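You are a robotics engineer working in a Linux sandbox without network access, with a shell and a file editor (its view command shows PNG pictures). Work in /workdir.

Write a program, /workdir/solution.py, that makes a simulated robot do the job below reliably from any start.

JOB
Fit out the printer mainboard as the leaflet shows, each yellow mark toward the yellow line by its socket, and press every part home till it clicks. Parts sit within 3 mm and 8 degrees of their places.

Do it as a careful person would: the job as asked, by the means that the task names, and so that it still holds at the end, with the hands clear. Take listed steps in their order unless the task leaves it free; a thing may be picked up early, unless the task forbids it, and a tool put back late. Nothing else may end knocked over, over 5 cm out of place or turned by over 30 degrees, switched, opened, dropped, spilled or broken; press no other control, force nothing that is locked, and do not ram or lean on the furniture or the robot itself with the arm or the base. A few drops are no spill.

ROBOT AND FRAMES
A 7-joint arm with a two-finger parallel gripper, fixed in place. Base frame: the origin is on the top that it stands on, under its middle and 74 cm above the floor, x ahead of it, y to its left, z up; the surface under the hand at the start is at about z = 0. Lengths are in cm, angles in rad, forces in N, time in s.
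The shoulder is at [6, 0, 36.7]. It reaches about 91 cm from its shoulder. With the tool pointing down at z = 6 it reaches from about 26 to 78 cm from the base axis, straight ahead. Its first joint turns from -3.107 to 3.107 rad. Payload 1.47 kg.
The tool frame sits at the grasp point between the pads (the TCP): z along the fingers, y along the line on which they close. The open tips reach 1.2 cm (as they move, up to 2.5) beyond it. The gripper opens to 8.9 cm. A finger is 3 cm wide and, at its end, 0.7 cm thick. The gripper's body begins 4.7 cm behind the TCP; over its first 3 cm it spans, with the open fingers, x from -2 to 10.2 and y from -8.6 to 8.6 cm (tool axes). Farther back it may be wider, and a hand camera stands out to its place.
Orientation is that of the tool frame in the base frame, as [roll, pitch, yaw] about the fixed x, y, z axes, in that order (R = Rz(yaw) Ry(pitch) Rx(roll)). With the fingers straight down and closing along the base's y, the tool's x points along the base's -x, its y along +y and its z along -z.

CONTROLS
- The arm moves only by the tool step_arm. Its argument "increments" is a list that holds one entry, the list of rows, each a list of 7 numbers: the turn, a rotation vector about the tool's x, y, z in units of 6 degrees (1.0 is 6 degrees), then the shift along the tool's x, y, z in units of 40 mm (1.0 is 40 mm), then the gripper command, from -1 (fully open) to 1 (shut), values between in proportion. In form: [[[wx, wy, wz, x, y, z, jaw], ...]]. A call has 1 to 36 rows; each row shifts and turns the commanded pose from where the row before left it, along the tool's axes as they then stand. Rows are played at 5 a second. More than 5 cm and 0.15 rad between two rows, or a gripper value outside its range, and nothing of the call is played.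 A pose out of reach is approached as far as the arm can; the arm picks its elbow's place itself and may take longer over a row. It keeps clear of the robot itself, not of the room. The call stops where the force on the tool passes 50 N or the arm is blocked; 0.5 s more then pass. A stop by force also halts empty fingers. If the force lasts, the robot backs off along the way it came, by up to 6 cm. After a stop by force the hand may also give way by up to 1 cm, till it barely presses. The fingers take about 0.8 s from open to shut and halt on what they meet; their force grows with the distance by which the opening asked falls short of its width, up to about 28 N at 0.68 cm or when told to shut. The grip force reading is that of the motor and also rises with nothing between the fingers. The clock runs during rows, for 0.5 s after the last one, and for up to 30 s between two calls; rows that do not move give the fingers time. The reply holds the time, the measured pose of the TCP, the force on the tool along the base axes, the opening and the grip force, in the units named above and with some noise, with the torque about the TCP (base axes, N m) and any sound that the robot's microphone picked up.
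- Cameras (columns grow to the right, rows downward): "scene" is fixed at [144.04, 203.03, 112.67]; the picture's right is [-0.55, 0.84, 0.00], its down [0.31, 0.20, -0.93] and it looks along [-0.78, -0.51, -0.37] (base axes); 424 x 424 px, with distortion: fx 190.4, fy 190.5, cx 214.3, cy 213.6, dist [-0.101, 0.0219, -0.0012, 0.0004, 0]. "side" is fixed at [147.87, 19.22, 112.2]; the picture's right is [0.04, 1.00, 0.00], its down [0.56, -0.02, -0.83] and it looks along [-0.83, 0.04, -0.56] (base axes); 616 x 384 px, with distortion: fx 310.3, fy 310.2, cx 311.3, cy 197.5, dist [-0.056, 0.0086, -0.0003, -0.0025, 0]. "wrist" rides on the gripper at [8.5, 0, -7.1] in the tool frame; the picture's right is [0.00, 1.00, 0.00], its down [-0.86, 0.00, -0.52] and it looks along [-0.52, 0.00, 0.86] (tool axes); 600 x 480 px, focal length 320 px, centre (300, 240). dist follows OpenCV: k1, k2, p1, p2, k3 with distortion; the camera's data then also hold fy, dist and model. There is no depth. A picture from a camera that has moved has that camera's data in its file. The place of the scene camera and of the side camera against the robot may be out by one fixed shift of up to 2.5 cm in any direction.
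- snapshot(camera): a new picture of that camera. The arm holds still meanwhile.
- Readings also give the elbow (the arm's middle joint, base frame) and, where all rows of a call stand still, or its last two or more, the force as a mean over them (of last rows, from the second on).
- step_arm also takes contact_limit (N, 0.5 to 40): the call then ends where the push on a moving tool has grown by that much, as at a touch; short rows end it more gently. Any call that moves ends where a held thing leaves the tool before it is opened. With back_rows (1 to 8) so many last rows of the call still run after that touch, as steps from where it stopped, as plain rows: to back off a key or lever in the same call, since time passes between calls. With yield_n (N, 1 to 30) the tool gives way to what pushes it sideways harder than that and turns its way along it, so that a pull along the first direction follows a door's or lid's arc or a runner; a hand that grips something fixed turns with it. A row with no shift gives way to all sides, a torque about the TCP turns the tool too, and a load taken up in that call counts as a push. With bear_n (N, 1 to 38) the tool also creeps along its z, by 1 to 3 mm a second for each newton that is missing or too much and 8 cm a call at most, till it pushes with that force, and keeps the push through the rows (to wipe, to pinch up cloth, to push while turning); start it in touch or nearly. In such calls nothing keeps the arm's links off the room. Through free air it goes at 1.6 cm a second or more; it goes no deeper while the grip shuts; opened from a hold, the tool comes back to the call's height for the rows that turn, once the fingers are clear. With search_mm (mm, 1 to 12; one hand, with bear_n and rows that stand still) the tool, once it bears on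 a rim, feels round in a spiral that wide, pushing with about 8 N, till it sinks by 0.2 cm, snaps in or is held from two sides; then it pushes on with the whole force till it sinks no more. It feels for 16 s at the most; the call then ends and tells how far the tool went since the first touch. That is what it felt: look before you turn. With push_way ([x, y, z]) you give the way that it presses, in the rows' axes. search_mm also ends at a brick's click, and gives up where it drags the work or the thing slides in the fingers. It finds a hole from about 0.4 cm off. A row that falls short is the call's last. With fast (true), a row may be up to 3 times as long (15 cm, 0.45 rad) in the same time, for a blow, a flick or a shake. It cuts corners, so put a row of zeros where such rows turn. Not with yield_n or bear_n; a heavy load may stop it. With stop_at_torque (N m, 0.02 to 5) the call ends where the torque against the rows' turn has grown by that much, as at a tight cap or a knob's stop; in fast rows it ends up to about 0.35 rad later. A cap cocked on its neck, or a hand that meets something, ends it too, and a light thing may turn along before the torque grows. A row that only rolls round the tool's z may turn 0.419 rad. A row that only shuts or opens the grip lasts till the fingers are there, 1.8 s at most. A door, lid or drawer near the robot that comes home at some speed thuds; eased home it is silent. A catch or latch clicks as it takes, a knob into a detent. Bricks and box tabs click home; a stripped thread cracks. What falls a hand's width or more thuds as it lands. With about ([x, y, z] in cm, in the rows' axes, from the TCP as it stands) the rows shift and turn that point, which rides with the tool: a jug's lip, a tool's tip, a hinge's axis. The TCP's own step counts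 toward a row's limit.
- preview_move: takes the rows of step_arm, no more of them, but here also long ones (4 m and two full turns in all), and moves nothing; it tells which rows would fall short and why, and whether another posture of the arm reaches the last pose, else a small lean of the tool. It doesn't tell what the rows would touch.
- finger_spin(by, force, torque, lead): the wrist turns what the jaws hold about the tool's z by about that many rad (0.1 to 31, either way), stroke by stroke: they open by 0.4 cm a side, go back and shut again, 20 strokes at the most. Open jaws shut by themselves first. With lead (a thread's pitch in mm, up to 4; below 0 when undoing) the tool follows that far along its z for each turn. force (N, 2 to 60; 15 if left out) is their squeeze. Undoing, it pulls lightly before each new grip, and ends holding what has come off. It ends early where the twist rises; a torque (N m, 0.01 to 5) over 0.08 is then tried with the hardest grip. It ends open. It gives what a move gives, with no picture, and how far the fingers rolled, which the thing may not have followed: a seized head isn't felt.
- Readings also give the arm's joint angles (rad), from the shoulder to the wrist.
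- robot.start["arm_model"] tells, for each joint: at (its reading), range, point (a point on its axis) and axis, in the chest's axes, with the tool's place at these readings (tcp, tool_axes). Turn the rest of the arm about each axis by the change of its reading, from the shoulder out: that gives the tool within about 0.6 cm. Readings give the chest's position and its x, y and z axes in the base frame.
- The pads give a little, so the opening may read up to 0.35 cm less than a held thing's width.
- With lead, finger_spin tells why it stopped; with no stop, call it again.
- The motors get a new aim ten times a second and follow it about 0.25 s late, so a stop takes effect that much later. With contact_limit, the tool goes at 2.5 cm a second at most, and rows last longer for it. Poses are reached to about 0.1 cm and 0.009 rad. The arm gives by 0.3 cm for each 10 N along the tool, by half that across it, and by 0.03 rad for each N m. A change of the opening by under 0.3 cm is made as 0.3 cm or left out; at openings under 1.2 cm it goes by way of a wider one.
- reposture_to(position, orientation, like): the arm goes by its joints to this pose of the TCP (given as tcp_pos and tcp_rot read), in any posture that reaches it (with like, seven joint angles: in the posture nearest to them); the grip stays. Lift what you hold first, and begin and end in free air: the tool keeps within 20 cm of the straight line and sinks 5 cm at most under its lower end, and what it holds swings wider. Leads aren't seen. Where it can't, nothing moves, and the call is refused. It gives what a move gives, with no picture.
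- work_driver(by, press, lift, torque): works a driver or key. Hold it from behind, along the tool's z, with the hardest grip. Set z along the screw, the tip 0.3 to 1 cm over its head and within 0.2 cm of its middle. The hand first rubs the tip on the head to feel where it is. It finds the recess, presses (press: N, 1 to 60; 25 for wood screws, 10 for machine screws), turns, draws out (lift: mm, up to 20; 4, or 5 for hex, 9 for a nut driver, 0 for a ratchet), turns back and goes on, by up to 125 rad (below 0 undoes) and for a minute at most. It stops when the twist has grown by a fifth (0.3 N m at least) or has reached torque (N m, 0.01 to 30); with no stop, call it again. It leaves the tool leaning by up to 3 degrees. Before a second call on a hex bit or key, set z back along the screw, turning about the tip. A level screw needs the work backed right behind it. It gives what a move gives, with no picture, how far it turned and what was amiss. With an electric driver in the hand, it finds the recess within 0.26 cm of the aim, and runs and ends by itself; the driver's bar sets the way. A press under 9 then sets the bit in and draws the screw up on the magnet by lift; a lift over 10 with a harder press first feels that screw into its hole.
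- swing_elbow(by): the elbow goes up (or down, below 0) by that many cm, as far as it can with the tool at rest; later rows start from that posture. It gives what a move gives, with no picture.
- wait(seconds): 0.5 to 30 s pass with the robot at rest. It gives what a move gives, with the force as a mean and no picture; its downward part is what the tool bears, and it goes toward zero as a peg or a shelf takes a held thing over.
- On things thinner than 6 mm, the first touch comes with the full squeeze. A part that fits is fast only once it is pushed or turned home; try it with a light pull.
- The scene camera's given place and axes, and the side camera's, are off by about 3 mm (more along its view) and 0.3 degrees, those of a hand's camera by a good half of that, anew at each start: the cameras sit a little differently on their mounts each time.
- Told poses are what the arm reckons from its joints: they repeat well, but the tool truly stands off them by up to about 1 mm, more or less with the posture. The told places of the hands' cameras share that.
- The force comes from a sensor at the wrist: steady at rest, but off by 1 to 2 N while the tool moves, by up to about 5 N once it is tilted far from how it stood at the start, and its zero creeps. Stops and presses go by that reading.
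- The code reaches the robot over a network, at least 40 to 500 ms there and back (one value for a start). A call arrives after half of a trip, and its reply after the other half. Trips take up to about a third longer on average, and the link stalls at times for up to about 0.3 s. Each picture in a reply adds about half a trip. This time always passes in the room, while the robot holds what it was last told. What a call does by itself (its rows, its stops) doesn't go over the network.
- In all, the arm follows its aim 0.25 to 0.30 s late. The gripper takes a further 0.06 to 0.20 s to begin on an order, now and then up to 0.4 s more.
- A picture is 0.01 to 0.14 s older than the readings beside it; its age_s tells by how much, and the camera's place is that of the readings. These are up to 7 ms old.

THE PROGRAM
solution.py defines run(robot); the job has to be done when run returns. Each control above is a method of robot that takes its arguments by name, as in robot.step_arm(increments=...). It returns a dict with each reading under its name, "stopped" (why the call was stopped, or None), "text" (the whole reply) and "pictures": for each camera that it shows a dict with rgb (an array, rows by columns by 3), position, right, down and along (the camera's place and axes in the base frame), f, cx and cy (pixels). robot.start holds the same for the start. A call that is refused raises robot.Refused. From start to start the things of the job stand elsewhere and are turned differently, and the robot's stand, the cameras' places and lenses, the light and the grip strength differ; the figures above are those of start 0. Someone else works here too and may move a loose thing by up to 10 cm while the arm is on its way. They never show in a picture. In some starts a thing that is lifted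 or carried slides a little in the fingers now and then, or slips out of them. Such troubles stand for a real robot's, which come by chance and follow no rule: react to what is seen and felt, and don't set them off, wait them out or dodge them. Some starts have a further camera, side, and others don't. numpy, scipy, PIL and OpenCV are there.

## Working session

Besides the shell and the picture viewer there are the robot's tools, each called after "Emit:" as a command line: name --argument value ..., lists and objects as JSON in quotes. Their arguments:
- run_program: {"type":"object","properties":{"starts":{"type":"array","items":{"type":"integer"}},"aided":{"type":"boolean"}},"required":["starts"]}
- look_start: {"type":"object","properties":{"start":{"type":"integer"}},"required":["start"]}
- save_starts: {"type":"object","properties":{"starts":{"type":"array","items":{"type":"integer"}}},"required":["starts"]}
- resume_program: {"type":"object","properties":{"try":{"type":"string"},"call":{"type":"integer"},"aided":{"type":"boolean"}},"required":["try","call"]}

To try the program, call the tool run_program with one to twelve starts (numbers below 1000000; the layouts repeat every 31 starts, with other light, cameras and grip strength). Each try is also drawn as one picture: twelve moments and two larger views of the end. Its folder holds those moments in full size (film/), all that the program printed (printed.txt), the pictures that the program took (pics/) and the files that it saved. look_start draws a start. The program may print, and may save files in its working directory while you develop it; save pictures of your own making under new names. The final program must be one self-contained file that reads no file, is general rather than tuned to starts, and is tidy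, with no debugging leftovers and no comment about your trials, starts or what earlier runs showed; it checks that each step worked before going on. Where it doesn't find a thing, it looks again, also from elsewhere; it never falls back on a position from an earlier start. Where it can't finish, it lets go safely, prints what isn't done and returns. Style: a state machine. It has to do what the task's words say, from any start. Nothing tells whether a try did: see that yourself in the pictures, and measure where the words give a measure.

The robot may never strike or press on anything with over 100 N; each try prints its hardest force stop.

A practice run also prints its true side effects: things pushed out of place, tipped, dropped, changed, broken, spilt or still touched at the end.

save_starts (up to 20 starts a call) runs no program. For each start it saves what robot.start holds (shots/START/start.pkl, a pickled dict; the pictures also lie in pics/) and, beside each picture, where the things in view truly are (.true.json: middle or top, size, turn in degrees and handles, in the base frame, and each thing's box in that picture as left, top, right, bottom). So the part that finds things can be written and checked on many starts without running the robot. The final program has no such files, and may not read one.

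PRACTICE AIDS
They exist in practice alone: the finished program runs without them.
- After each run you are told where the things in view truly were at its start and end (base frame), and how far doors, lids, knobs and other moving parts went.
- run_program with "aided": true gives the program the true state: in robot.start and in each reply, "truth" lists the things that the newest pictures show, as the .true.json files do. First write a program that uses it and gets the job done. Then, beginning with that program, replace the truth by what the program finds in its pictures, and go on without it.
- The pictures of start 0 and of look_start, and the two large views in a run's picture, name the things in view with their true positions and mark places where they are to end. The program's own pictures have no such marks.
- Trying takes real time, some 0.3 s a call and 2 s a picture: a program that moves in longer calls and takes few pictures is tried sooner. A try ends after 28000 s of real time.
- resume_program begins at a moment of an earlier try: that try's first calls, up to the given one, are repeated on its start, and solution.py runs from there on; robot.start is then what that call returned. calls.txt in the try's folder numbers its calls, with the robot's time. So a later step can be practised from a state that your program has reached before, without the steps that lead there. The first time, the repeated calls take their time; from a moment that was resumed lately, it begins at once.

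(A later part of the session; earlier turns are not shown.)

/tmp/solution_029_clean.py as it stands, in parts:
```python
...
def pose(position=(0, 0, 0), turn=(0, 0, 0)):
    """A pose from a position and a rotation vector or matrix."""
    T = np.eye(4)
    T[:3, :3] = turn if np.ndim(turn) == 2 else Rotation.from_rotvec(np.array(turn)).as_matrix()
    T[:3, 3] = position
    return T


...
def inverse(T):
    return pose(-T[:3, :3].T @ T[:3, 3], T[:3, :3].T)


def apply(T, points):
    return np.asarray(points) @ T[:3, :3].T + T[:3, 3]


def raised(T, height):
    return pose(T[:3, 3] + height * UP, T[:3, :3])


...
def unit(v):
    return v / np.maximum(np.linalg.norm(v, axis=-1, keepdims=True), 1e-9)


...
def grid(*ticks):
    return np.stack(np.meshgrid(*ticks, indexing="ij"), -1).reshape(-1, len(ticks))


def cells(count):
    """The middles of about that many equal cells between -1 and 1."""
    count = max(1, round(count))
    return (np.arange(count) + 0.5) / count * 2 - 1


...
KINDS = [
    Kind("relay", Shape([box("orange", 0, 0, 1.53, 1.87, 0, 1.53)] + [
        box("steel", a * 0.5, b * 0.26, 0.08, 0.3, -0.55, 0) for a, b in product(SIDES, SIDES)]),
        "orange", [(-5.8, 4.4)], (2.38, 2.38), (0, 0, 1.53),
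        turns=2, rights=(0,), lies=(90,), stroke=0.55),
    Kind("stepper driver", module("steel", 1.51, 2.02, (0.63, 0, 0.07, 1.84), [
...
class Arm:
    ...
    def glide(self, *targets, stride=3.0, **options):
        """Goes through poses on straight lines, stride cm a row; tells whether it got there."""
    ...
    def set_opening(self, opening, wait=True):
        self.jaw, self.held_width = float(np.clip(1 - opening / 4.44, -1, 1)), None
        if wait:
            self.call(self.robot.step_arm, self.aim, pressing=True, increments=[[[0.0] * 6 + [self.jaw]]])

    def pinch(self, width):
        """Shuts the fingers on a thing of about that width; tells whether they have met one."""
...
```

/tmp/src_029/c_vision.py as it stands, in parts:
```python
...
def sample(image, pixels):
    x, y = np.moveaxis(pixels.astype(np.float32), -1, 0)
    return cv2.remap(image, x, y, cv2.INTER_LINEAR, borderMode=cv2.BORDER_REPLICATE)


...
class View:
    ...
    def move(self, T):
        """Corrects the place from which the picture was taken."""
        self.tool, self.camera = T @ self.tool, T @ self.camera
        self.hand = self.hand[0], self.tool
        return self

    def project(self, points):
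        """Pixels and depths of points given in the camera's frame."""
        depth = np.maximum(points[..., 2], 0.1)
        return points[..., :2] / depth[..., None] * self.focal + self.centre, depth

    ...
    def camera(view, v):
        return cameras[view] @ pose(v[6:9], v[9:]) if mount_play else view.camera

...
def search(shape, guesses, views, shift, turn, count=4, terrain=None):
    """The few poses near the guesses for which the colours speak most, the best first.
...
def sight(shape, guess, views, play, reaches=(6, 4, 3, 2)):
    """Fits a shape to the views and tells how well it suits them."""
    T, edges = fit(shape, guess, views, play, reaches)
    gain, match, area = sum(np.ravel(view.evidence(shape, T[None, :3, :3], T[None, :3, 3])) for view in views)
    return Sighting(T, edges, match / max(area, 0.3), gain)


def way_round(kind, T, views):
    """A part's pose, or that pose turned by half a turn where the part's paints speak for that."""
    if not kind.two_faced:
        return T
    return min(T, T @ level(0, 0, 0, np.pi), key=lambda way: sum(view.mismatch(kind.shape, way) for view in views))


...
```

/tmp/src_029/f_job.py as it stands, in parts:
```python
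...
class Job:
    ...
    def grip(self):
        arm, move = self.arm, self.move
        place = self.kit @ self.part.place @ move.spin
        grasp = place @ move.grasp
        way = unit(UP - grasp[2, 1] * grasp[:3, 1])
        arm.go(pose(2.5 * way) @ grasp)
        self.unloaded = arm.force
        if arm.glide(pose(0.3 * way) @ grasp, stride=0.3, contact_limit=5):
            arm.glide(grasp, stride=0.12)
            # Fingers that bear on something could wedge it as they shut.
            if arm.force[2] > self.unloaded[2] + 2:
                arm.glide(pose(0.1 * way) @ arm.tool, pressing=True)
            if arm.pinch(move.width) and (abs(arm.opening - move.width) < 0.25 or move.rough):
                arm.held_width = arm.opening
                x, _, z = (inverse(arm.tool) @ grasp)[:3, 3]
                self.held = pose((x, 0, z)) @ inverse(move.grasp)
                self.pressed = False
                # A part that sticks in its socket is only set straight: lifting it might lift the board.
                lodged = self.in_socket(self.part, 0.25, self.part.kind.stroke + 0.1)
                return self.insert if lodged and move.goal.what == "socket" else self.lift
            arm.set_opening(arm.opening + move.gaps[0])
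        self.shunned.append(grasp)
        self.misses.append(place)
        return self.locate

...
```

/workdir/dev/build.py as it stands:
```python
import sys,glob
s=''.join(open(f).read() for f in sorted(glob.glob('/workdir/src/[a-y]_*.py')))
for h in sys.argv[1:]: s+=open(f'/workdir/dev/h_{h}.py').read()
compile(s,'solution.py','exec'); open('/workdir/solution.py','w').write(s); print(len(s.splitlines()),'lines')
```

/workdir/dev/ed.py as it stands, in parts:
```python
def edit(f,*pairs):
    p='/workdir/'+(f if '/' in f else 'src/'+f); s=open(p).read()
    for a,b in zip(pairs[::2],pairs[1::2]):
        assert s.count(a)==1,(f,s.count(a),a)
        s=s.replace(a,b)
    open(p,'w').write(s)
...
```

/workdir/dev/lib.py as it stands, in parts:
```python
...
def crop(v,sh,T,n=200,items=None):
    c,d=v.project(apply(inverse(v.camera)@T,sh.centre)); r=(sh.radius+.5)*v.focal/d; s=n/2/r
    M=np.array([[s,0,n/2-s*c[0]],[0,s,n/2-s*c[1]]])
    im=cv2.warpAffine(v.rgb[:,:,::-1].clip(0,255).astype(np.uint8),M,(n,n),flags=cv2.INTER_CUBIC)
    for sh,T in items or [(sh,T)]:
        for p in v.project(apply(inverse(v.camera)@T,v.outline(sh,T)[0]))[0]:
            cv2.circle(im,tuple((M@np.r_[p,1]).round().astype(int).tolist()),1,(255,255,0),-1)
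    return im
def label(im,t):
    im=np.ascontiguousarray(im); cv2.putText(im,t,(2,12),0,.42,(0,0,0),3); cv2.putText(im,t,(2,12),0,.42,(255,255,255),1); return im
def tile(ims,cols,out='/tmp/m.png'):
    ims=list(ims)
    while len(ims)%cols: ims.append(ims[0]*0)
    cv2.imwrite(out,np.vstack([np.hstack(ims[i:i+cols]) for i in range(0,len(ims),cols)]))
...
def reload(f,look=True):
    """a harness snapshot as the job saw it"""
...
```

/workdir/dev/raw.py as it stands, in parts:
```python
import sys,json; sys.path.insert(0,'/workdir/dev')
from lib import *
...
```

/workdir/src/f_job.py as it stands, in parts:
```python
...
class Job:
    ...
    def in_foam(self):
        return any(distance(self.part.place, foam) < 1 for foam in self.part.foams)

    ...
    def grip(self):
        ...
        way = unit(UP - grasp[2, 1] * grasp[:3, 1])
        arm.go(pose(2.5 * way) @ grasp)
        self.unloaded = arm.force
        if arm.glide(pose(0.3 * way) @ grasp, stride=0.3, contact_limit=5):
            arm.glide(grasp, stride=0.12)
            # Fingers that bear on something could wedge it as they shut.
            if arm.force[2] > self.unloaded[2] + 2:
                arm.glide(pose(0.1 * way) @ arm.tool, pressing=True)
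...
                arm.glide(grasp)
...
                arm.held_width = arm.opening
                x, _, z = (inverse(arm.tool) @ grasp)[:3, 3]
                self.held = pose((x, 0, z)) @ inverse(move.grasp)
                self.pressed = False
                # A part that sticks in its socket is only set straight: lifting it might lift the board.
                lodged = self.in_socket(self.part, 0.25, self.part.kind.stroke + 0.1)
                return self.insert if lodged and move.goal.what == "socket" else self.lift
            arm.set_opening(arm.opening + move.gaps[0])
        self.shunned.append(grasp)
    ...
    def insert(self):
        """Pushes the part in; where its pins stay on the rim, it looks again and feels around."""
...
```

```bash
cd /workdir && python3 - <<'E'
import sys; sys.path.insert(0,'/workdir/dev')
from ed import *
edit('f_job.py', """            if arm.pinch(move.width) and (abs(arm.opening - move.width) < 0.25 or move.rough):
""", """            met = arm.pinch(move.width)
            if self.in_foam() and arm.opening > move.width + 0.25:
                # The fingertips have caught the pad, so the part stands higher than it seemed to.
                grasp = raised(grasp, 0.2)
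                arm.set_opening(arm.opening + 0.4)
                arm.glide(grasp)
                met = arm.pinch(move.width)
            if met and (abs(arm.opening - move.width) < 0.25 or move.rough):
""")
E
grep -n -E "menu wheel|loose n3|found tilt|snap" runs/031_start700006/log.txt | sed -n '30,140p' | grep -v -E "grip|lift|carry|align|set_down|let_go|judge" | cut -c1-150; sed -n 268,382p src/c_vision.py
```

```text
333:   #207 snap 24
348:   #216 snap 25
365:   #228 step t323 [7.29 0.03 6.34] F [-1.3, 0.9, 22.2] o 1.05 j -0.8 0.4 0.0 2.4 -0.0 0.3 -0.7  {'heard': 'snap'}
378:   #235 snap 26
393:   #244 snap 27
408:   #254 step t358 [0.12 0.04 6.32] F [0.5, -1.4, 12.8] o 1.19 j -0.4 0.6 -0.3 2.1 0.3 0.5 -0.9  {'heard': 'snap'}
421:   #261 snap 28
436:   #270 snap 29
451:   #280 step t393 [-5.83 -4.36 6.03] F [0.8, -0.3, 13.0] o 0.56 j -0.2 0.7 -0.3 2.0 0.4 0.5 0.8  {'heard': 'snap'}
464:   #287 snap 30
479:   #296 snap 31
493:   #305 step t423 [-5.84 -0.03 6.07] F [0.0, -0.5, 10.1] o 0.56 j -0.6 0.7 -0.0 1.9 0.0 0.5 1.0  {'heard': 'snap'}
501:> locate (10, 'menu wheel') cpu76
504:   #311 snap 32
510:   #315 snap 33
516:   #320 snap 34
522:   #325 snap 35
524:  loose n3 e0.99 c0.85 g4.7 [17.45 -14.26 0.69] z [0.00 0.00 -1.00] x [0.88 0.47 0.00]
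525:  found tilt 180 true 180 err 0.1 menu wheel
527:> approach (10, 'menu wheel') cpu79
552:> locate (10, 'menu wheel') cpu89
555:   #345 snap 36
563:   #349 snap 37
569:   #354 snap 38
575:   #359 snap 39
577:  loose n3 e0.78 c0.69 g4.7 [-15.55 -3.05 2.18] z [0.86 -0.50 -0.07] x [0.02 0.18 -0.98]
578:  found tilt 90 true 88 err 0.2 menu wheel
580:> approach (10, 'menu wheel') cpu94
605:> locate (10, 'menu wheel') cpu101
608:   #379 snap 40
617:   #383 snap 41
623:   #388 snap 42
629:   #393 snap 43
631:  loose n3 e0.90 c0.61 g4.3 [-15.41 -3.25 2.11] z [-0.00 -0.00 -1.00] x [0.25 0.97 -0.00]
632:  found tilt 180 true 180 err 0.1 menu wheel
634:> approach (10, 'menu wheel') cpu106
659:> locate (10, 'menu wheel') cpu117
662:   #413 snap 44
670:   #417 snap 45
676:   #422 snap 46
682:   #427 snap 47
684:  loose n3 e0.77 c0.67 g4.7 [-16.53 -3.15 2.17] z [-0.51 -0.86 -0.08] x [-0.01 0.10 -1.00]
685:  found tilt 90 true 90 err 0.1 menu wheel
687:> approach (10, 'menu wheel') cpu122
712:> locate (10, 'menu wheel') cpu132
715:   #447 snap 48
725:   #451 snap 49
731:   #456 snap 50
737:   #461 snap 51
739:  loose n3 e0.98 c0.63 g4.4 [-16.38 -3.06 2.10] z [-0.00 -0.00 -1.00] x [0.89 -0.47 -0.00]
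740:  found tilt 180 true 180 err 0.1 menu wheel
742:> approach (10, 'menu wheel') cpu137
747:> after_block (10, 'menu wheel') cpu150
748:> locate (10, 'menu wheel') cpu150
751:   #466 snap 52
758:   #470 snap 53
764:   #475 snap 54
770:   #480 snap 55
772:  loose n3 e0.89 c0.62 g4.3 [-16.37 -3.08 2.11] z [-0.00 -0.00 -1.00] x [0.87 -0.50 -0.00]
773:  found tilt 180 true 180 err 0.1 menu wheel
775:> approach (10, 'menu wheel') cpu154
800:> locate (10, 'menu wheel') cpu167
803:   #500 snap 56
811:   #504 snap 57
817:   #509 snap 58
823:   #514 snap 59
825:  loose n3 e0.70 c0.68 g4.8 [-15.70 -1.55 2.17] z [-0.50 -0.87 0.00] x [-0.00 0.00 -1.00]
826:  found tilt 90 true 88 err 0.2 menu wheel
828:> approach (10, 'menu wheel') cpu171
        turns, places = turns[best], places[best]
    return [pose(place - R @ shape.centre, R) for R, place in zip(turns, places)]


@dataclass
class Sighting:
    place: np.ndarray
    edges: float            # share of the edges that were found
    colours: float          # share of the area whose colours match
    gain: float             # area that only this thing explains

    @property
    def sure(self):
        return self.edges > 0.6 and self.colours > 0.3 and self.gain > 0.2

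    @property
    def merit(self):
        return self.gain * self.edges


def sight(shape, guess, views, play, reaches=(6, 4, 3, 2)):
    """Fits a shape to the views and tells how well it suits them."""
    T, edges = fit(shape, guess, views, play, reaches)
    gain, match, area = sum(np.ravel(view.evidence(shape, T[None, :3, :3], T[None, :3, 3])) for view in views)
    return Sighting(T, edges, match / max(area, 0.3), gain)


def way_round(kind, T, views):
    """A part's pose, or that pose turned by half a turn where the part's paints speak for that."""
    if not kind.two_faced:
        return T
    return min(T, T @ level(0, 0, 0, np.pi), key=lambda way: sum(view.mismatch(kind.shape, way) for view in views))


def merged(spots, apart=1.2):
    """The spots' points, the largest first, without those that lie beside a larger one."""
    points = []
    for _, point in sorted(spots, key=lambda spot: -spot[0]):
        if all(np.linalg.norm(point - other) > apart for other in points):
            points.append(point)
    return points


def find_kit(view):
    """The likeliest pose of the kit in a view from high up, if there is one."""
    view.expect([])
    guesses = [level(x, y, 0, yaw) for x, y, _ in merged(view.spots("board", BOARD_TOP, 40, 600))[:4]
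               for yaw in circle(16)]
    if not guesses:
        return None
    sightings = [sight(KIT, guess, [view], (1, 1, 0.2, 0.003, 0.003, 0.05))
                 for guess in search(KIT, guesses, [view], (2, 2, 0), (0, 0, 0.15))]
    return max(sightings, key=lambda sighting: sighting.merit)


def find_leaflet(kit, views):
    """The pose of the leaflet behind the kit, if it is seen."""
    guesses = [kit @ pose((x, 16, 0)) @ LEANING for x in range(-18, 19, 2)]
    guess = search(PICTURES, guesses, views, (1.2, 1.2, 0), (0, 0, 0.06))[0]
    seen = sight(PICTURES, guess, views, (0.3, 0.1, 0.2, 0.001, 0.01, 0.005))
    return seen.place if seen.colours > 0.6 and seen.gain > 60 else None


def find_packed(kind, views):
    """The poses of the parts of one kind that stand in their foam pads."""
    packed = Shape(kind.shape.blocks + foam_shape(kind).blocks)
    spots = merged([spot for view in views for spot in view.spots(kind.paints, 1.8, 0.2, 22)])
    sightings, places = [], []
    for x, y, _ in spots[:12]:
        guesses = [level(x, y, FOAM_TOP, yaw) for yaw in circle(12)]
        sightings += [sight(packed, guess, views, (0.3, 0.3, 0.03, 0.003, 0.003, 0.1), (4, 2))
                      for guess in search(packed, guesses, views, (0.5, 0.5, 0), (0, 0, 0.2), count=2)]
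    for sighting in sorted(sightings, key=lambda sighting: -sighting.merit):
        if sighting.sure and all(distance(sighting.place, place) > 2 for place in places):
            places.append(sighting.place)
    return places[:len(kind.sockets)]


FACES = [pose(turn=np.radians((x, y, 0))) for x, y in ((0, 0), (180, 0), (0, 90), (0, -90), (90, 0), (-90, 0))]


def settled(shape, T):
    """The pose turned about the shape's centre till its steepest axis is upright, and that axis."""
    k = np.abs(T[2, :3]).argmax()
    turn = Rotation.align_vectors(UP * np.sign(T[2, k]), T[:3, k])[0].as_matrix()
    return pose(apply(T, shape.centre), turn @ T[:3, :3]) @ pose(-shape.centre), k


def find_loose(shape, point, views, terrain, likely=()):
    """The likeliest pose of a shape that rests near a point, any way up; level poses are favoured."""
    turns = [level(0, 0, 0, yaw) @ face for yaw in circle(18) for face in FACES]
    turns += [pose(turn=R) for R in Rotation.random(140, random_state=0).as_matrix()]
    for shift, turn in ((0.5, 0.15), (0.2, 0.25)):
        guesses = [pose(point) @ T @ pose(-shape.centre) for T in turns]
        found = search(shape, guesses, views, shift, turn, 4, terrain)
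        point = apply(found[0], shape.centre)
    # A blocky part looks much the same when it is turned over about its body.
    body = shape.middle[0]
    for face in FACES:
        flips = [found[0] @ pose(body) @ face @ level(0, 0, 0, yaw) @ pose(-body) for yaw in circle(4)]
        found += search(shape, flips, views, 0.15, 0.05, count=1)
    found += [T for T in likely if np.linalg.norm(apply(T, shape.centre) - point) < 0.8]

    def weighed(seen):
        """A pose in which the part hovers, or is sunk anywhere but in a likely place, counts less."""
        gap = terrain.gap(apply(seen.place, shape.surface[0][::2] * 0.85 + shape.centre * 0.15))
        if len(views) > 1 and not -0.15 < gap < 0.45 and all(distance(seen.place, T) > 0.7 for T in likely):
            seen.gain *= min(0.8, 0.9 + gap / 2) if gap > -0.8 else 0
        return seen

    free = [weighed(sight(shape, guess, views, (0.3, 0.3, 0.3, 0.2, 0.2, 0.2))) for guess in found]
    flat = [weighed(sight(shape, T, views, np.r_[0.2, 0.2, 0.2, 0.002 + 0.1 * np.eye(3)[k]], (4, 3, 2)))
            for T, k in (settled(shape, seen.place) for seen in free if abs(seen.place[2, :3]).max() > 0.9)]
    free, flat = (max(sightings, key=lambda seen: seen.merit) for sightings in (free, flat or free))
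    return flat if flat.merit > 0.92 * free.merit else free
```

```bash
cd /workdir && python3 dev/build.py && cat dev/lib.py && grep -n "def mismatch" -A16 src/c_vision.py && sed -n 1,28p src/b_model.py && cat > /tmp/w.py <<'E'
import sys; sys.path.insert(0,'/workdir/dev')
from lib import *
from PIL import Image
rows=[]
for ns,c in (((37,38,39),(-15.55,-3.05,2.18)),((45,46,47),(-16.53,-3.15,2.17)),((57,58,59),(-15.7,-1.55,2.17))):
    row=[]
    for n in ns:
        v=reload(glob.glob(f'runs/031_start700006/s{n:03}_*')[0],False)
        p=v.project(apply(inverse(v.camera),apply(v.d['kit'],c)))[0].astype(int)
        row.append(cv2.resize(np.asarray(v.d['pictures']['wrist']['rgb'])[p[1]-40:p[1]+40,p[0]-40:p[0]+40].astype(np.uint8),(320,320),interpolation=cv2.INTER_CUBIC))
    rows.append(np.hstack(row))
Image.fromarray(np.vstack(rows)).save('/tmp/w.png')
E
OMP_NUM_THREADS=1 python3 /tmp/w.py
```

```text
1730 lines
import sys,pickle,time,glob,os
_src=''.join(open(f).read() for f in sorted(glob.glob('/workdir/src/[a-y]_*.py')))
open('/tmp/sol.py','w').write(_src); sys.path.insert(0,'/tmp')
from sol import *
import sol
np.set_printoptions(suppress=True,precision=3,linewidth=200)
NAMES={'plug-in relay':0,'stepper driver':1,'teal radio module':2,'purple processor module':3,'blue fuse':4,'red fuse':5,'menu wheel':6,'screen module':7,'green terminal plug':8}
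def tool(s): return pose(s['tcp_pos'],Rotation.from_euler('xyz',s['tcp_rot']).as_matrix())
def load(f,mount=None):
    d=pickle.load(open(f,'rb')); s=d.get('state',d)
    T=tool(s); pic=d['pictures']['wrist']; r=[x for x in OLD if x in f]
    if r:
        dd,e=OLD[r[0]]; C=camera_pose(pic); T=pose(C[:3,3]-dd,pose(turn=-np.radians(e))[:3,:3]@C[:3,:3])@inverse(NOM); mount=NOM@mount
    v=View(pic,T,NOM if mount is None else mount,s['opening']); v.d=d; v.s=s; v.name=f; return v
_a=0.5431
NOM=pose((8.51,0,-7.05),np.array([[0,1,0],[-np.cos(_a),0,-np.sin(_a)],[-np.sin(_a),0,np.cos(_a)]]).T)
OLD={'010_start31':([-0.056,-0.028,-0.02],[-0.061,0.156,0.069]),'010_start36':([-0.089,0.029,-0.023],[0.042,0.071,-0.086]),'010_start59':([0.055,-0.053,-0.006],[0.102,0.012,-0.015])}
RGB=np.array([cv2.cvtColor(np.float32([[[h,(a+b)/2*(p<180),min(1,(c+d)/2)]]]),cv2.COLOR_HSV2RGB)[0,0]*255 for h,p,a,b,c,d in PAINTS.values()])
def draw(v,items,s=2,gamma=1):
    im=cv2.resize((255*(v.rgb[:,:,::-1].clip(0,255)/255)**gamma).astype(np.uint8),None,fx=s,fy=s,interpolation=cv2.INTER_CUBIC)
    for sh,T in items:
        for p in v.project(apply(inverse(v.camera)@T,v.outline(sh,T)[0]))[0]:
            cv2.circle(im,tuple(((p+.5)*s).astype(int).tolist()),1,(255,255,0),-1)
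    return im
def crop(v,sh,T,n=200,items=None):
    c,d=v.project(apply(inverse(v.camera)@T,sh.centre)); r=(sh.radius+.5)*v.focal/d; s=n/2/r
    M=np.array([[s,0,n/2-s*c[0]],[0,s,n/2-s*c[1]]])
    im=cv2.warpAffine(v.rgb[:,:,::-1].clip(0,255).astype(np.uint8),M,(n,n),flags=cv2.INTER_CUBIC)
    for sh,T in items or [(sh,T)]:
        for p in v.project(apply(inverse(v.camera)@T,v.outline(sh,T)[0]))[0]:
            cv2.circle(im,tuple((M@np.r_[p,1]).round().astype(int).tolist()),1,(255,255,0),-1)
    return im
def label(im,t):
    im=np.ascontiguousarray(im); cv2.putText(im,t,(2,12),0,.42,(0,0,0),3); cv2.putText(im,t,(2,12),0,.42,(255,255,255),1); return im
def tile(ims,cols,out='/tmp/m.png'):
    ims=list(ims)
    while len(ims)%cols: ims.append(ims[0]*0)
    cv2.imwrite(out,np.vstack([np.hstack(ims[i:i+cols]) for i in range(0,len(ims),cols)]))
RESTS=[(0,-21.8,8.5,0),(1,16,8.5,0),(1,21.8,8.5,0),(1,27.6,8.5,90),(1,21.8,1.5,-90),(1,27.6,1.5,0),(2,16,1.5,0),(3,-16,5.5,90),(4,-21.8,1.5,90),(5,-21.8,-5.5,0),(7,19,-5.5,0),(8,-27.6,8.5,0),(8,-27.6,1.5,90),(8,-27.6,-5.5,0)]
def true_kit(start):
    import json
    for f in glob.glob(f'/workdir/shots/{start%31}/pics/*.true.json'):
        d=json.load(open(f)); d=d if isinstance(d,list) else d.get('things',d)
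        for t in d:
            if t['name']=='screen module': return level(*t['centre'][:2],0,np.radians(t['yaw']))@pose((-19,5.5,0))
            if t['name']=='plug-in relay': return level(*t['centre'][:2],0,np.radians(t['yaw']))@pose((21.8,-8.5,0))
if os.path.exists('/tmp/m.png'): os.remove('/tmp/m.png')
def reload(f,look=True):
    """a harness snapshot as the job saw it"""
    d=pickle.load(open(f,'rb')); v=load(f,d['mount']); v.rgb*=d['gains']
    kinds=[k for k in KINDS for _ in k.sockets]; v.kind=kinds[d['part']] if d['part'] is not None else None
    def things(B): return [(foam_shape(k),B@F[0]) for k,F in zip(kinds,d['foams']) if F]+[(k.shape,B@P) for i,(k,P) in enumerate(zip(kinds,d['places'])) if P is not None and i!=d['part']]
    B=d['kit']; M=B@d.get('board',np.eye(4)); rest=[(TRAY,B)]+things(B)+([(LEAFLET,d['leaflet'])] if d.get('leaflet') is not None else []); v.balance(rest+[(MAINBOARD,M)]); v.expect(rest)
    if look and len(v.outline(MAINBOARD,M)[0])>25: M,v.edges=fit(MAINBOARD,level(*M[:2,3],0,heading(M)),[v],(0.2,0.2,0.04,0.001,0.001,0.01),(14,8,4,2))
    v.expect(rest+[(MAINBOARD,M)]); v.kit=B; v.board=M; return v
144:    def mismatch(self, shape, T):
145-        """How much the picture differs from a shape's tints, when each face may be lit in its own way."""
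146-        points, normals, paints, areas = shape.surface
147-        eye = (inverse(T) @ self.camera)[:3, 3]
148-        pixels, depth = self.project(apply(inverse(self.camera) @ T, points))
149-        unhidden = (shape.cast(eye, points - eye)[0] > 0.9999) & (depth < sample(self.depth, pixels[None])[0] + 0.25)
150-        seen, due = sample(self.rgb, pixels[None])[0], np.array([TINTS[paint] for paint in paints])
151-        total = 0.0
152-        for shown in areas * unhidden * (normals * unit(eye)).clip(0).T:
153-            light = shown @ (seen * due).sum(1) / (shown @ (due * due).sum(1) + 1e-6)
154-            total += shown @ np.linalg.norm(seen - light * due, axis=1) / (light + 0.3)
155-        return total
156-
157-    def outline(self, shape, T):
158-        """The shape's visible edges between two paints: points, directions, and the paints."""
159-        seen = inverse(self.camera) @ T
160-        points, tangents = shape.edges(inverse(seen)[:3, 3])
# ---------------------------------------------------------------- what the things look like

# Hue and its play in degrees, then the ranges of saturation and of brightness.
PAINTS = {
    "table": (0, 180, 0.00, 0.12, 0.36, 0.85),
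    "wood": (42, 11, 0.22, 0.50, 0.40, 1.30),
    "foam": (355, 13, 0.24, 0.52, 0.35, 1.00),
    "board": (3, 7, 0.18, 0.76, 0.25, 0.66),
    "black": (0, 180, 0.00, 0.25, 0.04, 0.36),
    "hole": (0, 180, 0.00, 1.00, 0.00, 0.09),
    "steel": (0, 180, 0.00, 0.16, 0.45, 1.30),
    "yellow": (53, 6, 0.50, 0.90, 0.50, 1.30),
    "green": (125, 25, 0.30, 0.90, 0.15, 0.90),
    "orange": (22, 7, 0.52, 0.95, 0.45, 1.30),
    "red": (4, 7, 0.55, 0.90, 0.74, 1.30),
    "blue": (208, 13, 0.22, 0.90, 0.36, 1.20),
    "fins": (216, 18, 0.22, 0.95, 0.10, 0.78),
    "navy": (225, 14, 0.22, 0.90, 0.20, 1.20),
    "purple": (274, 18, 0.22, 0.85, 0.15, 0.85),
    "teal": (172, 18, 0.20, 0.90, 0.20, 0.85),
    "mixed": (0, 180, 0.00, 1.00, 0.00, 1.30),      # fine pins and lettering, which tell nothing
}
PAINT = {name: index for index, name in enumerate(PAINTS)}
TABLE_RGB, WOOD_RED, BOARD_RED = np.array([160, 160, 157]), 207, 152
TINTS = {PAINT["green"]: (80, 200, 110), PAINT["yellow"]: (235, 205, 60),
         PAINT["black"]: (55, 60, 50), PAINT["steel"]: (170, 170, 160)}
```

View /tmp/w.png

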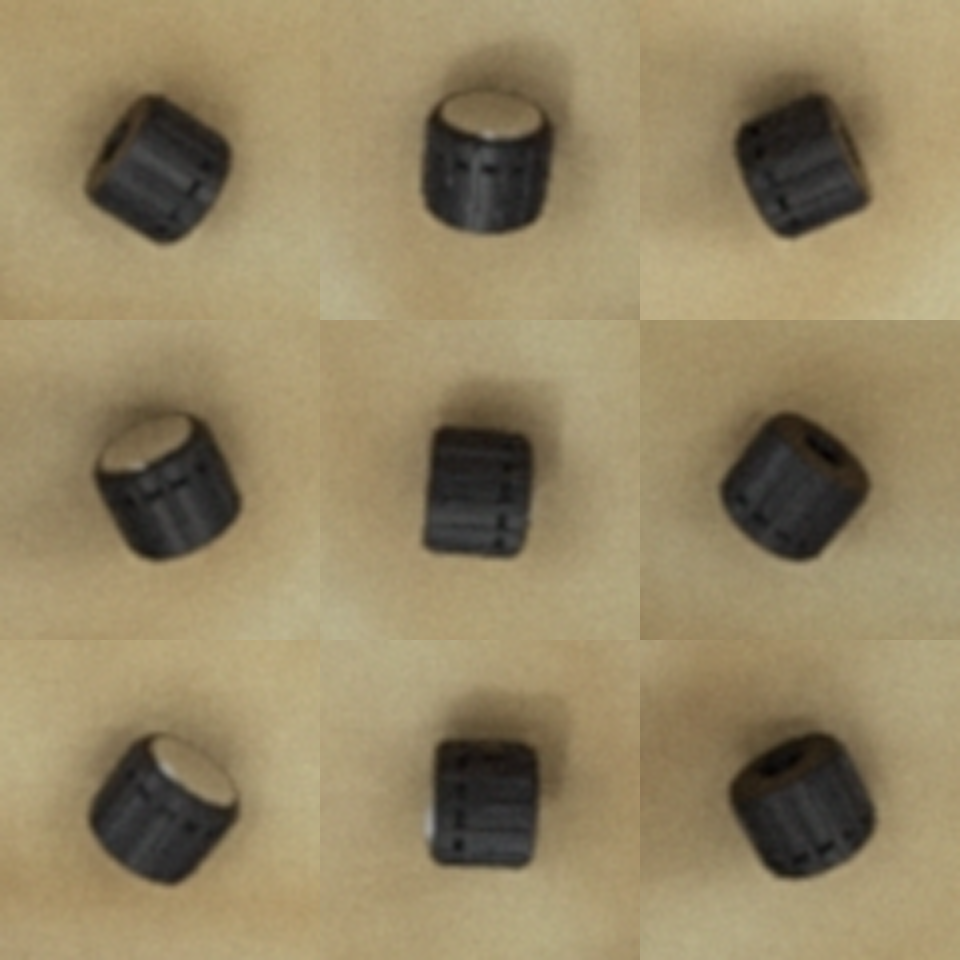

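```bash
cd /workdir && export OMP_NUM_THREADS=1 && python3 - <<'E'
import sys; sys.path.insert(0,'/workdir/dev')
from ed import *
edit('c_vision.py', """    def outline(self, shape, T):
""", """    def gleam(self, face):
        \"\"\"How light (above 0) or dark a small face is, by as much as it shows. Its pose's z points out of it.\"\"\"
        seen = inverse(self.camera) @ face
        pixels = self.project(apply(seen, 0.4 * grid(cells(4), cells(4), [0])))[0]
        return max(0, -unit(seen[:3, 3]) @ seen[:3, 2] - 0.1) * (sample(self.rgb, pixels[None]).max(2).mean() - 85)

    def outline(self, shape, T):
""")
edit('c_vision.py', """    if not kind.two_faced:
        return T
""", """    if kind.turns > 2 and abs(T[2, 2]) < 0.5:
        # The ends of a lying wheel mirror what it lies on, so only brightness tells which is the cap.
        over = T @ pose(kind.crown, (np.pi, 0, 0))
        return max(T, over, key=lambda way: sum(view.gleam(way @ pose(kind.crown)) for view in views))
    if not kind.two_faced:
        return T
""")
E
python3 dev/build.py && cat > /tmp/w2.py <<'E'
import sys,re; sys.path.insert(0,'/workdir/dev')
from lib import *
K=KINDS[6]; ims=[]
for lg in sorted(glob.glob('runs/0*/log.txt')):
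    r=os.path.dirname(lg); cur=False; snaps=[]
    for l in open(lg):
        if l.startswith('>'): cur='locate' in l and 'wheel' in l
        m=re.search(r'#\d+ snap (\d+)',l)
        if m: snaps.append(int(m[1]))
        m=re.search(r'loose n3 e([\d.]+) c([\d.]+) g([-\d.]+) \[(.*?)\] z \[(.*?)\] x \[(.*?)\]',l)
        if cur and m and float(m[1])>.6 and float(m[3])>1:
            c,z,x=(np.array(m[i].split(),float) for i in (4,5,6))
            if abs(z[2])>.5: continue
            try: vs=[reload(glob.glob(f'{r}/s{n:03}_*')[0],False) for n in snaps[-3:]]
            except Exception as e: continue
            R=Rotation.from_matrix(np.column_stack([x,np.cross(z,x),z])).as_matrix()
            T=vs[-1].kit@pose(c,R)@pose(-K.shape.centre)
            T=sight(K.shape,T,vs,(.2,.2,.2,.05,.05,.05)).place
            over=T@pose(K.crown,(np.pi,0,0)); g=[sum(v.gleam(w@pose(K.crown)) for v in vs) for w in (T,over)]
            W=way_round(K,T,vs); print(r,snaps[-1],np.round(g),'FLIP'*(W is not T))
            v=max(vs,key=lambda v:unit(v.camera[:3,3]-W[:3,3])@W[:3,2])
            ims.append(label(crop(v,K.shape,W,150),f'{r[5:8]}_{r[14:]} {snaps[-1]}'+' F'*(W is not T)))
tile(ims,9)
E
timeout 570 python3 /tmp/w2.py
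```

```text
1740 lines
runs/010_start36 82 [  6. -18.] 
runs/011_start26 54 [-7. 16.] FLIP
runs/011_start26 58 [16. -8.] 
runs/016_start15 59 [29. -2.] 
runs/016_start5 54 [  8. -20.] 
runs/016_start6 58 [  4. -24.] 
runs/016_start8 68 [28. -2.] 
runs/016_start8 74 [ 0. 56.] FLIP
runs/016_start8 130 [ 0. 75.] FLIP
runs/016_start8 148 [ 0. 78.] FLIP
runs/017_start8 39 [-5. 30.] FLIP
runs/017_start8 47 [31. -4.] 
runs/018_start2 145 [10. -6.] 
runs/018_start25 156 [-22.   6.] FLIP
runs/018_start25 166 [-6. 29.] FLIP
runs/018_start25 174 [26. -3.] 
runs/018_start27 168 [  0. -26.] 
runs/018_start27 172 [  2. -25.] 
runs/018_start5 175 [  9. -21.] 
runs/019_start24 130 [  6. -17.] 
runs/019_start26 108 [26. -4.] 
runs/019_start3 148 [25. -7.] 
runs/019_start30 224 [ 17. -21.] 
runs/019_start4 128 [  8. -15.] 
runs/019_start6 148 [  5. -28.] 
runs/019_start6 152 [  5. -25.] 
runs/019_start7 132 [  7. -15.] 
runs/020_start10 150 [  1. -23.] 
runs/020_start15 136 [28. -3.] 
runs/020_start15 145 [  5. -19.] 
runs/020_start6 141 [  5. -22.] 
runs/020_start6 145 [  5. -26.] 
runs/020_start8 144 [25. -4.] 
runs/021_start129 39 [  9. -20.] 
runs/021_start132 39 [24. -3.] 
runs/022_start161 35 [  5. -22.] 
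runs/022_start170 39 [26. -2.] 
runs/023_start212 52 [26. -1.] 
runs/027_start33333 39 [23. -2.] 
runs/027_start90125 43 [29. -2.] 
runs/027_start93008 39 [29. -3.] 
runs/031_start700006 39 [-1. 26.] FLIP
runs/031_start700006 47 [-6. 23.] FLIP
runs/031_start700006 59 [ 19. -14.] 
runs/031_start700017 35 [  5. -21.] 
runs/031_start700019 39 [21. -3.] 
```

View /tmp/m.png

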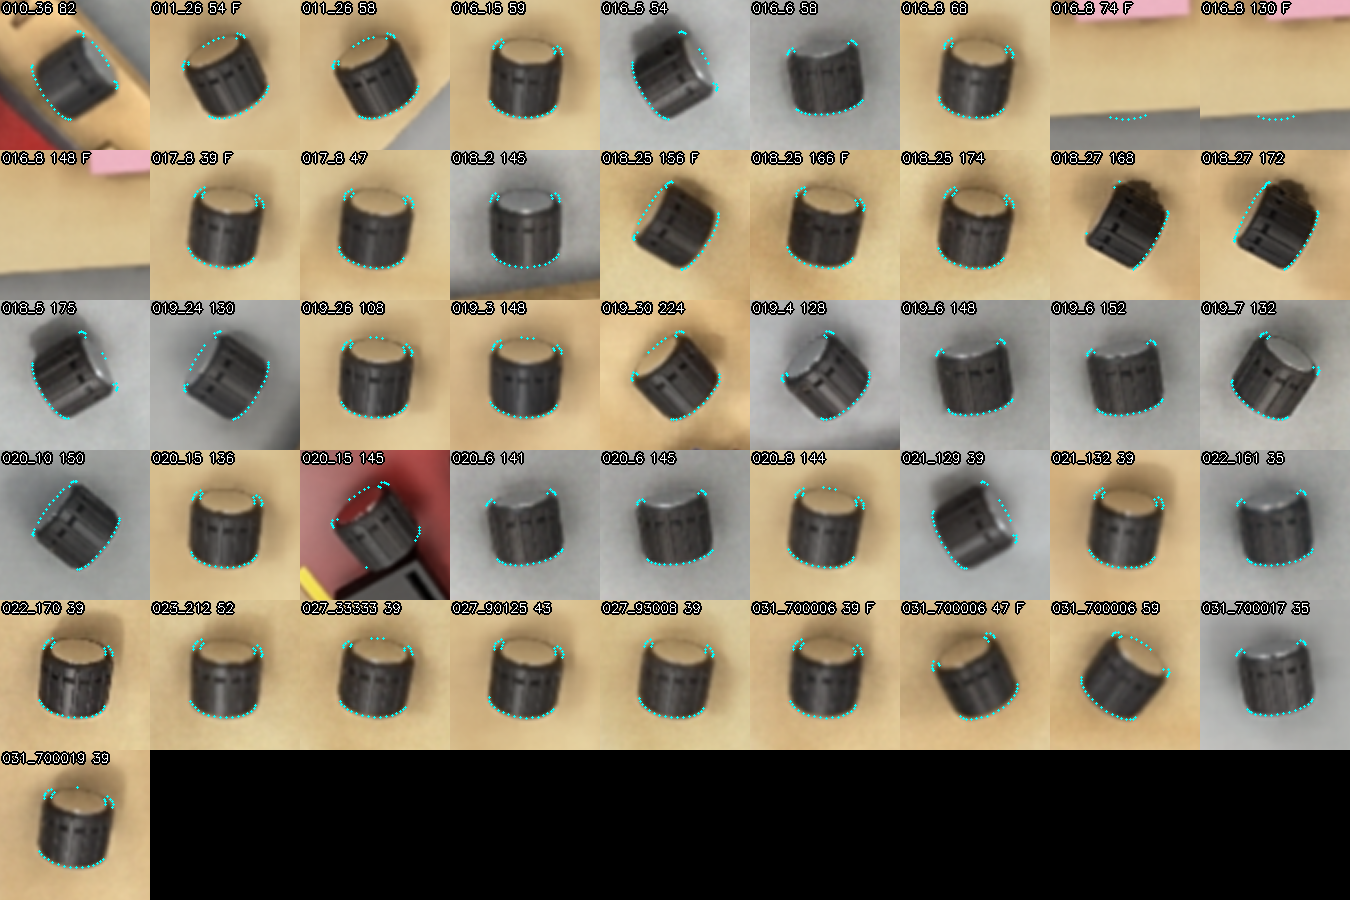

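```bash
cd /workdir && python3 dev/build.py && md5sum solution.py && awk 'length>120' solution.py | wc -l && cp solution.py /tmp/solution_033_clean.py && diff /tmp/solution_029_clean.py solution.py
```

```text
1740 lines
f19b9942b0f0c967dbf330ab9c6a54b4  solution.py
0
513a514,519
>     def gleam(self, face):
>         """How light (above 0) or dark a small face is, by as much as it shows. Its pose's z points out of it."""
>         seen = inverse(self.camera) @ face
>         pixels = self.project(apply(seen, 0.4 * grid(cells(4), cells(4), [0])))[0]
>         return max(0, -unit(seen[:3, 3]) @ seen[:3, 2] - 0.1) * (sample(self.rgb, pixels[None]).max(2).mean() - 85)
> 
653a660,663
>     if kind.turns > 2 and abs(T[2, 2]) < 0.5:
>         # The ends of a lying wheel mirror what it lies on, so only brightness tells which is the cap.
>         over = T @ pose(kind.crown, (np.pi, 0, 0))
>         return max(T, over, key=lambda way: sum(view.gleam(way @ pose(kind.crown)) for view in views))
1557c1567,1574
<             if arm.pinch(move.width) and (abs(arm.opening - move.width) < 0.25 or move.rough):
---
>             met = arm.pinch(move.width)
>             if self.in_foam() and arm.opening > move.width + 0.25:
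>                 # The fingertips have caught the pad, so the part stands higher than it seemed to.
>                 grasp = raised(grasp, 0.2)
>                 arm.set_opening(arm.opening + 0.4)
>                 arm.glide(grasp)
>                 met = arm.pinch(move.width)
>             if met and (abs(arm.opening - move.width) < 0.25 or move.rough):
```

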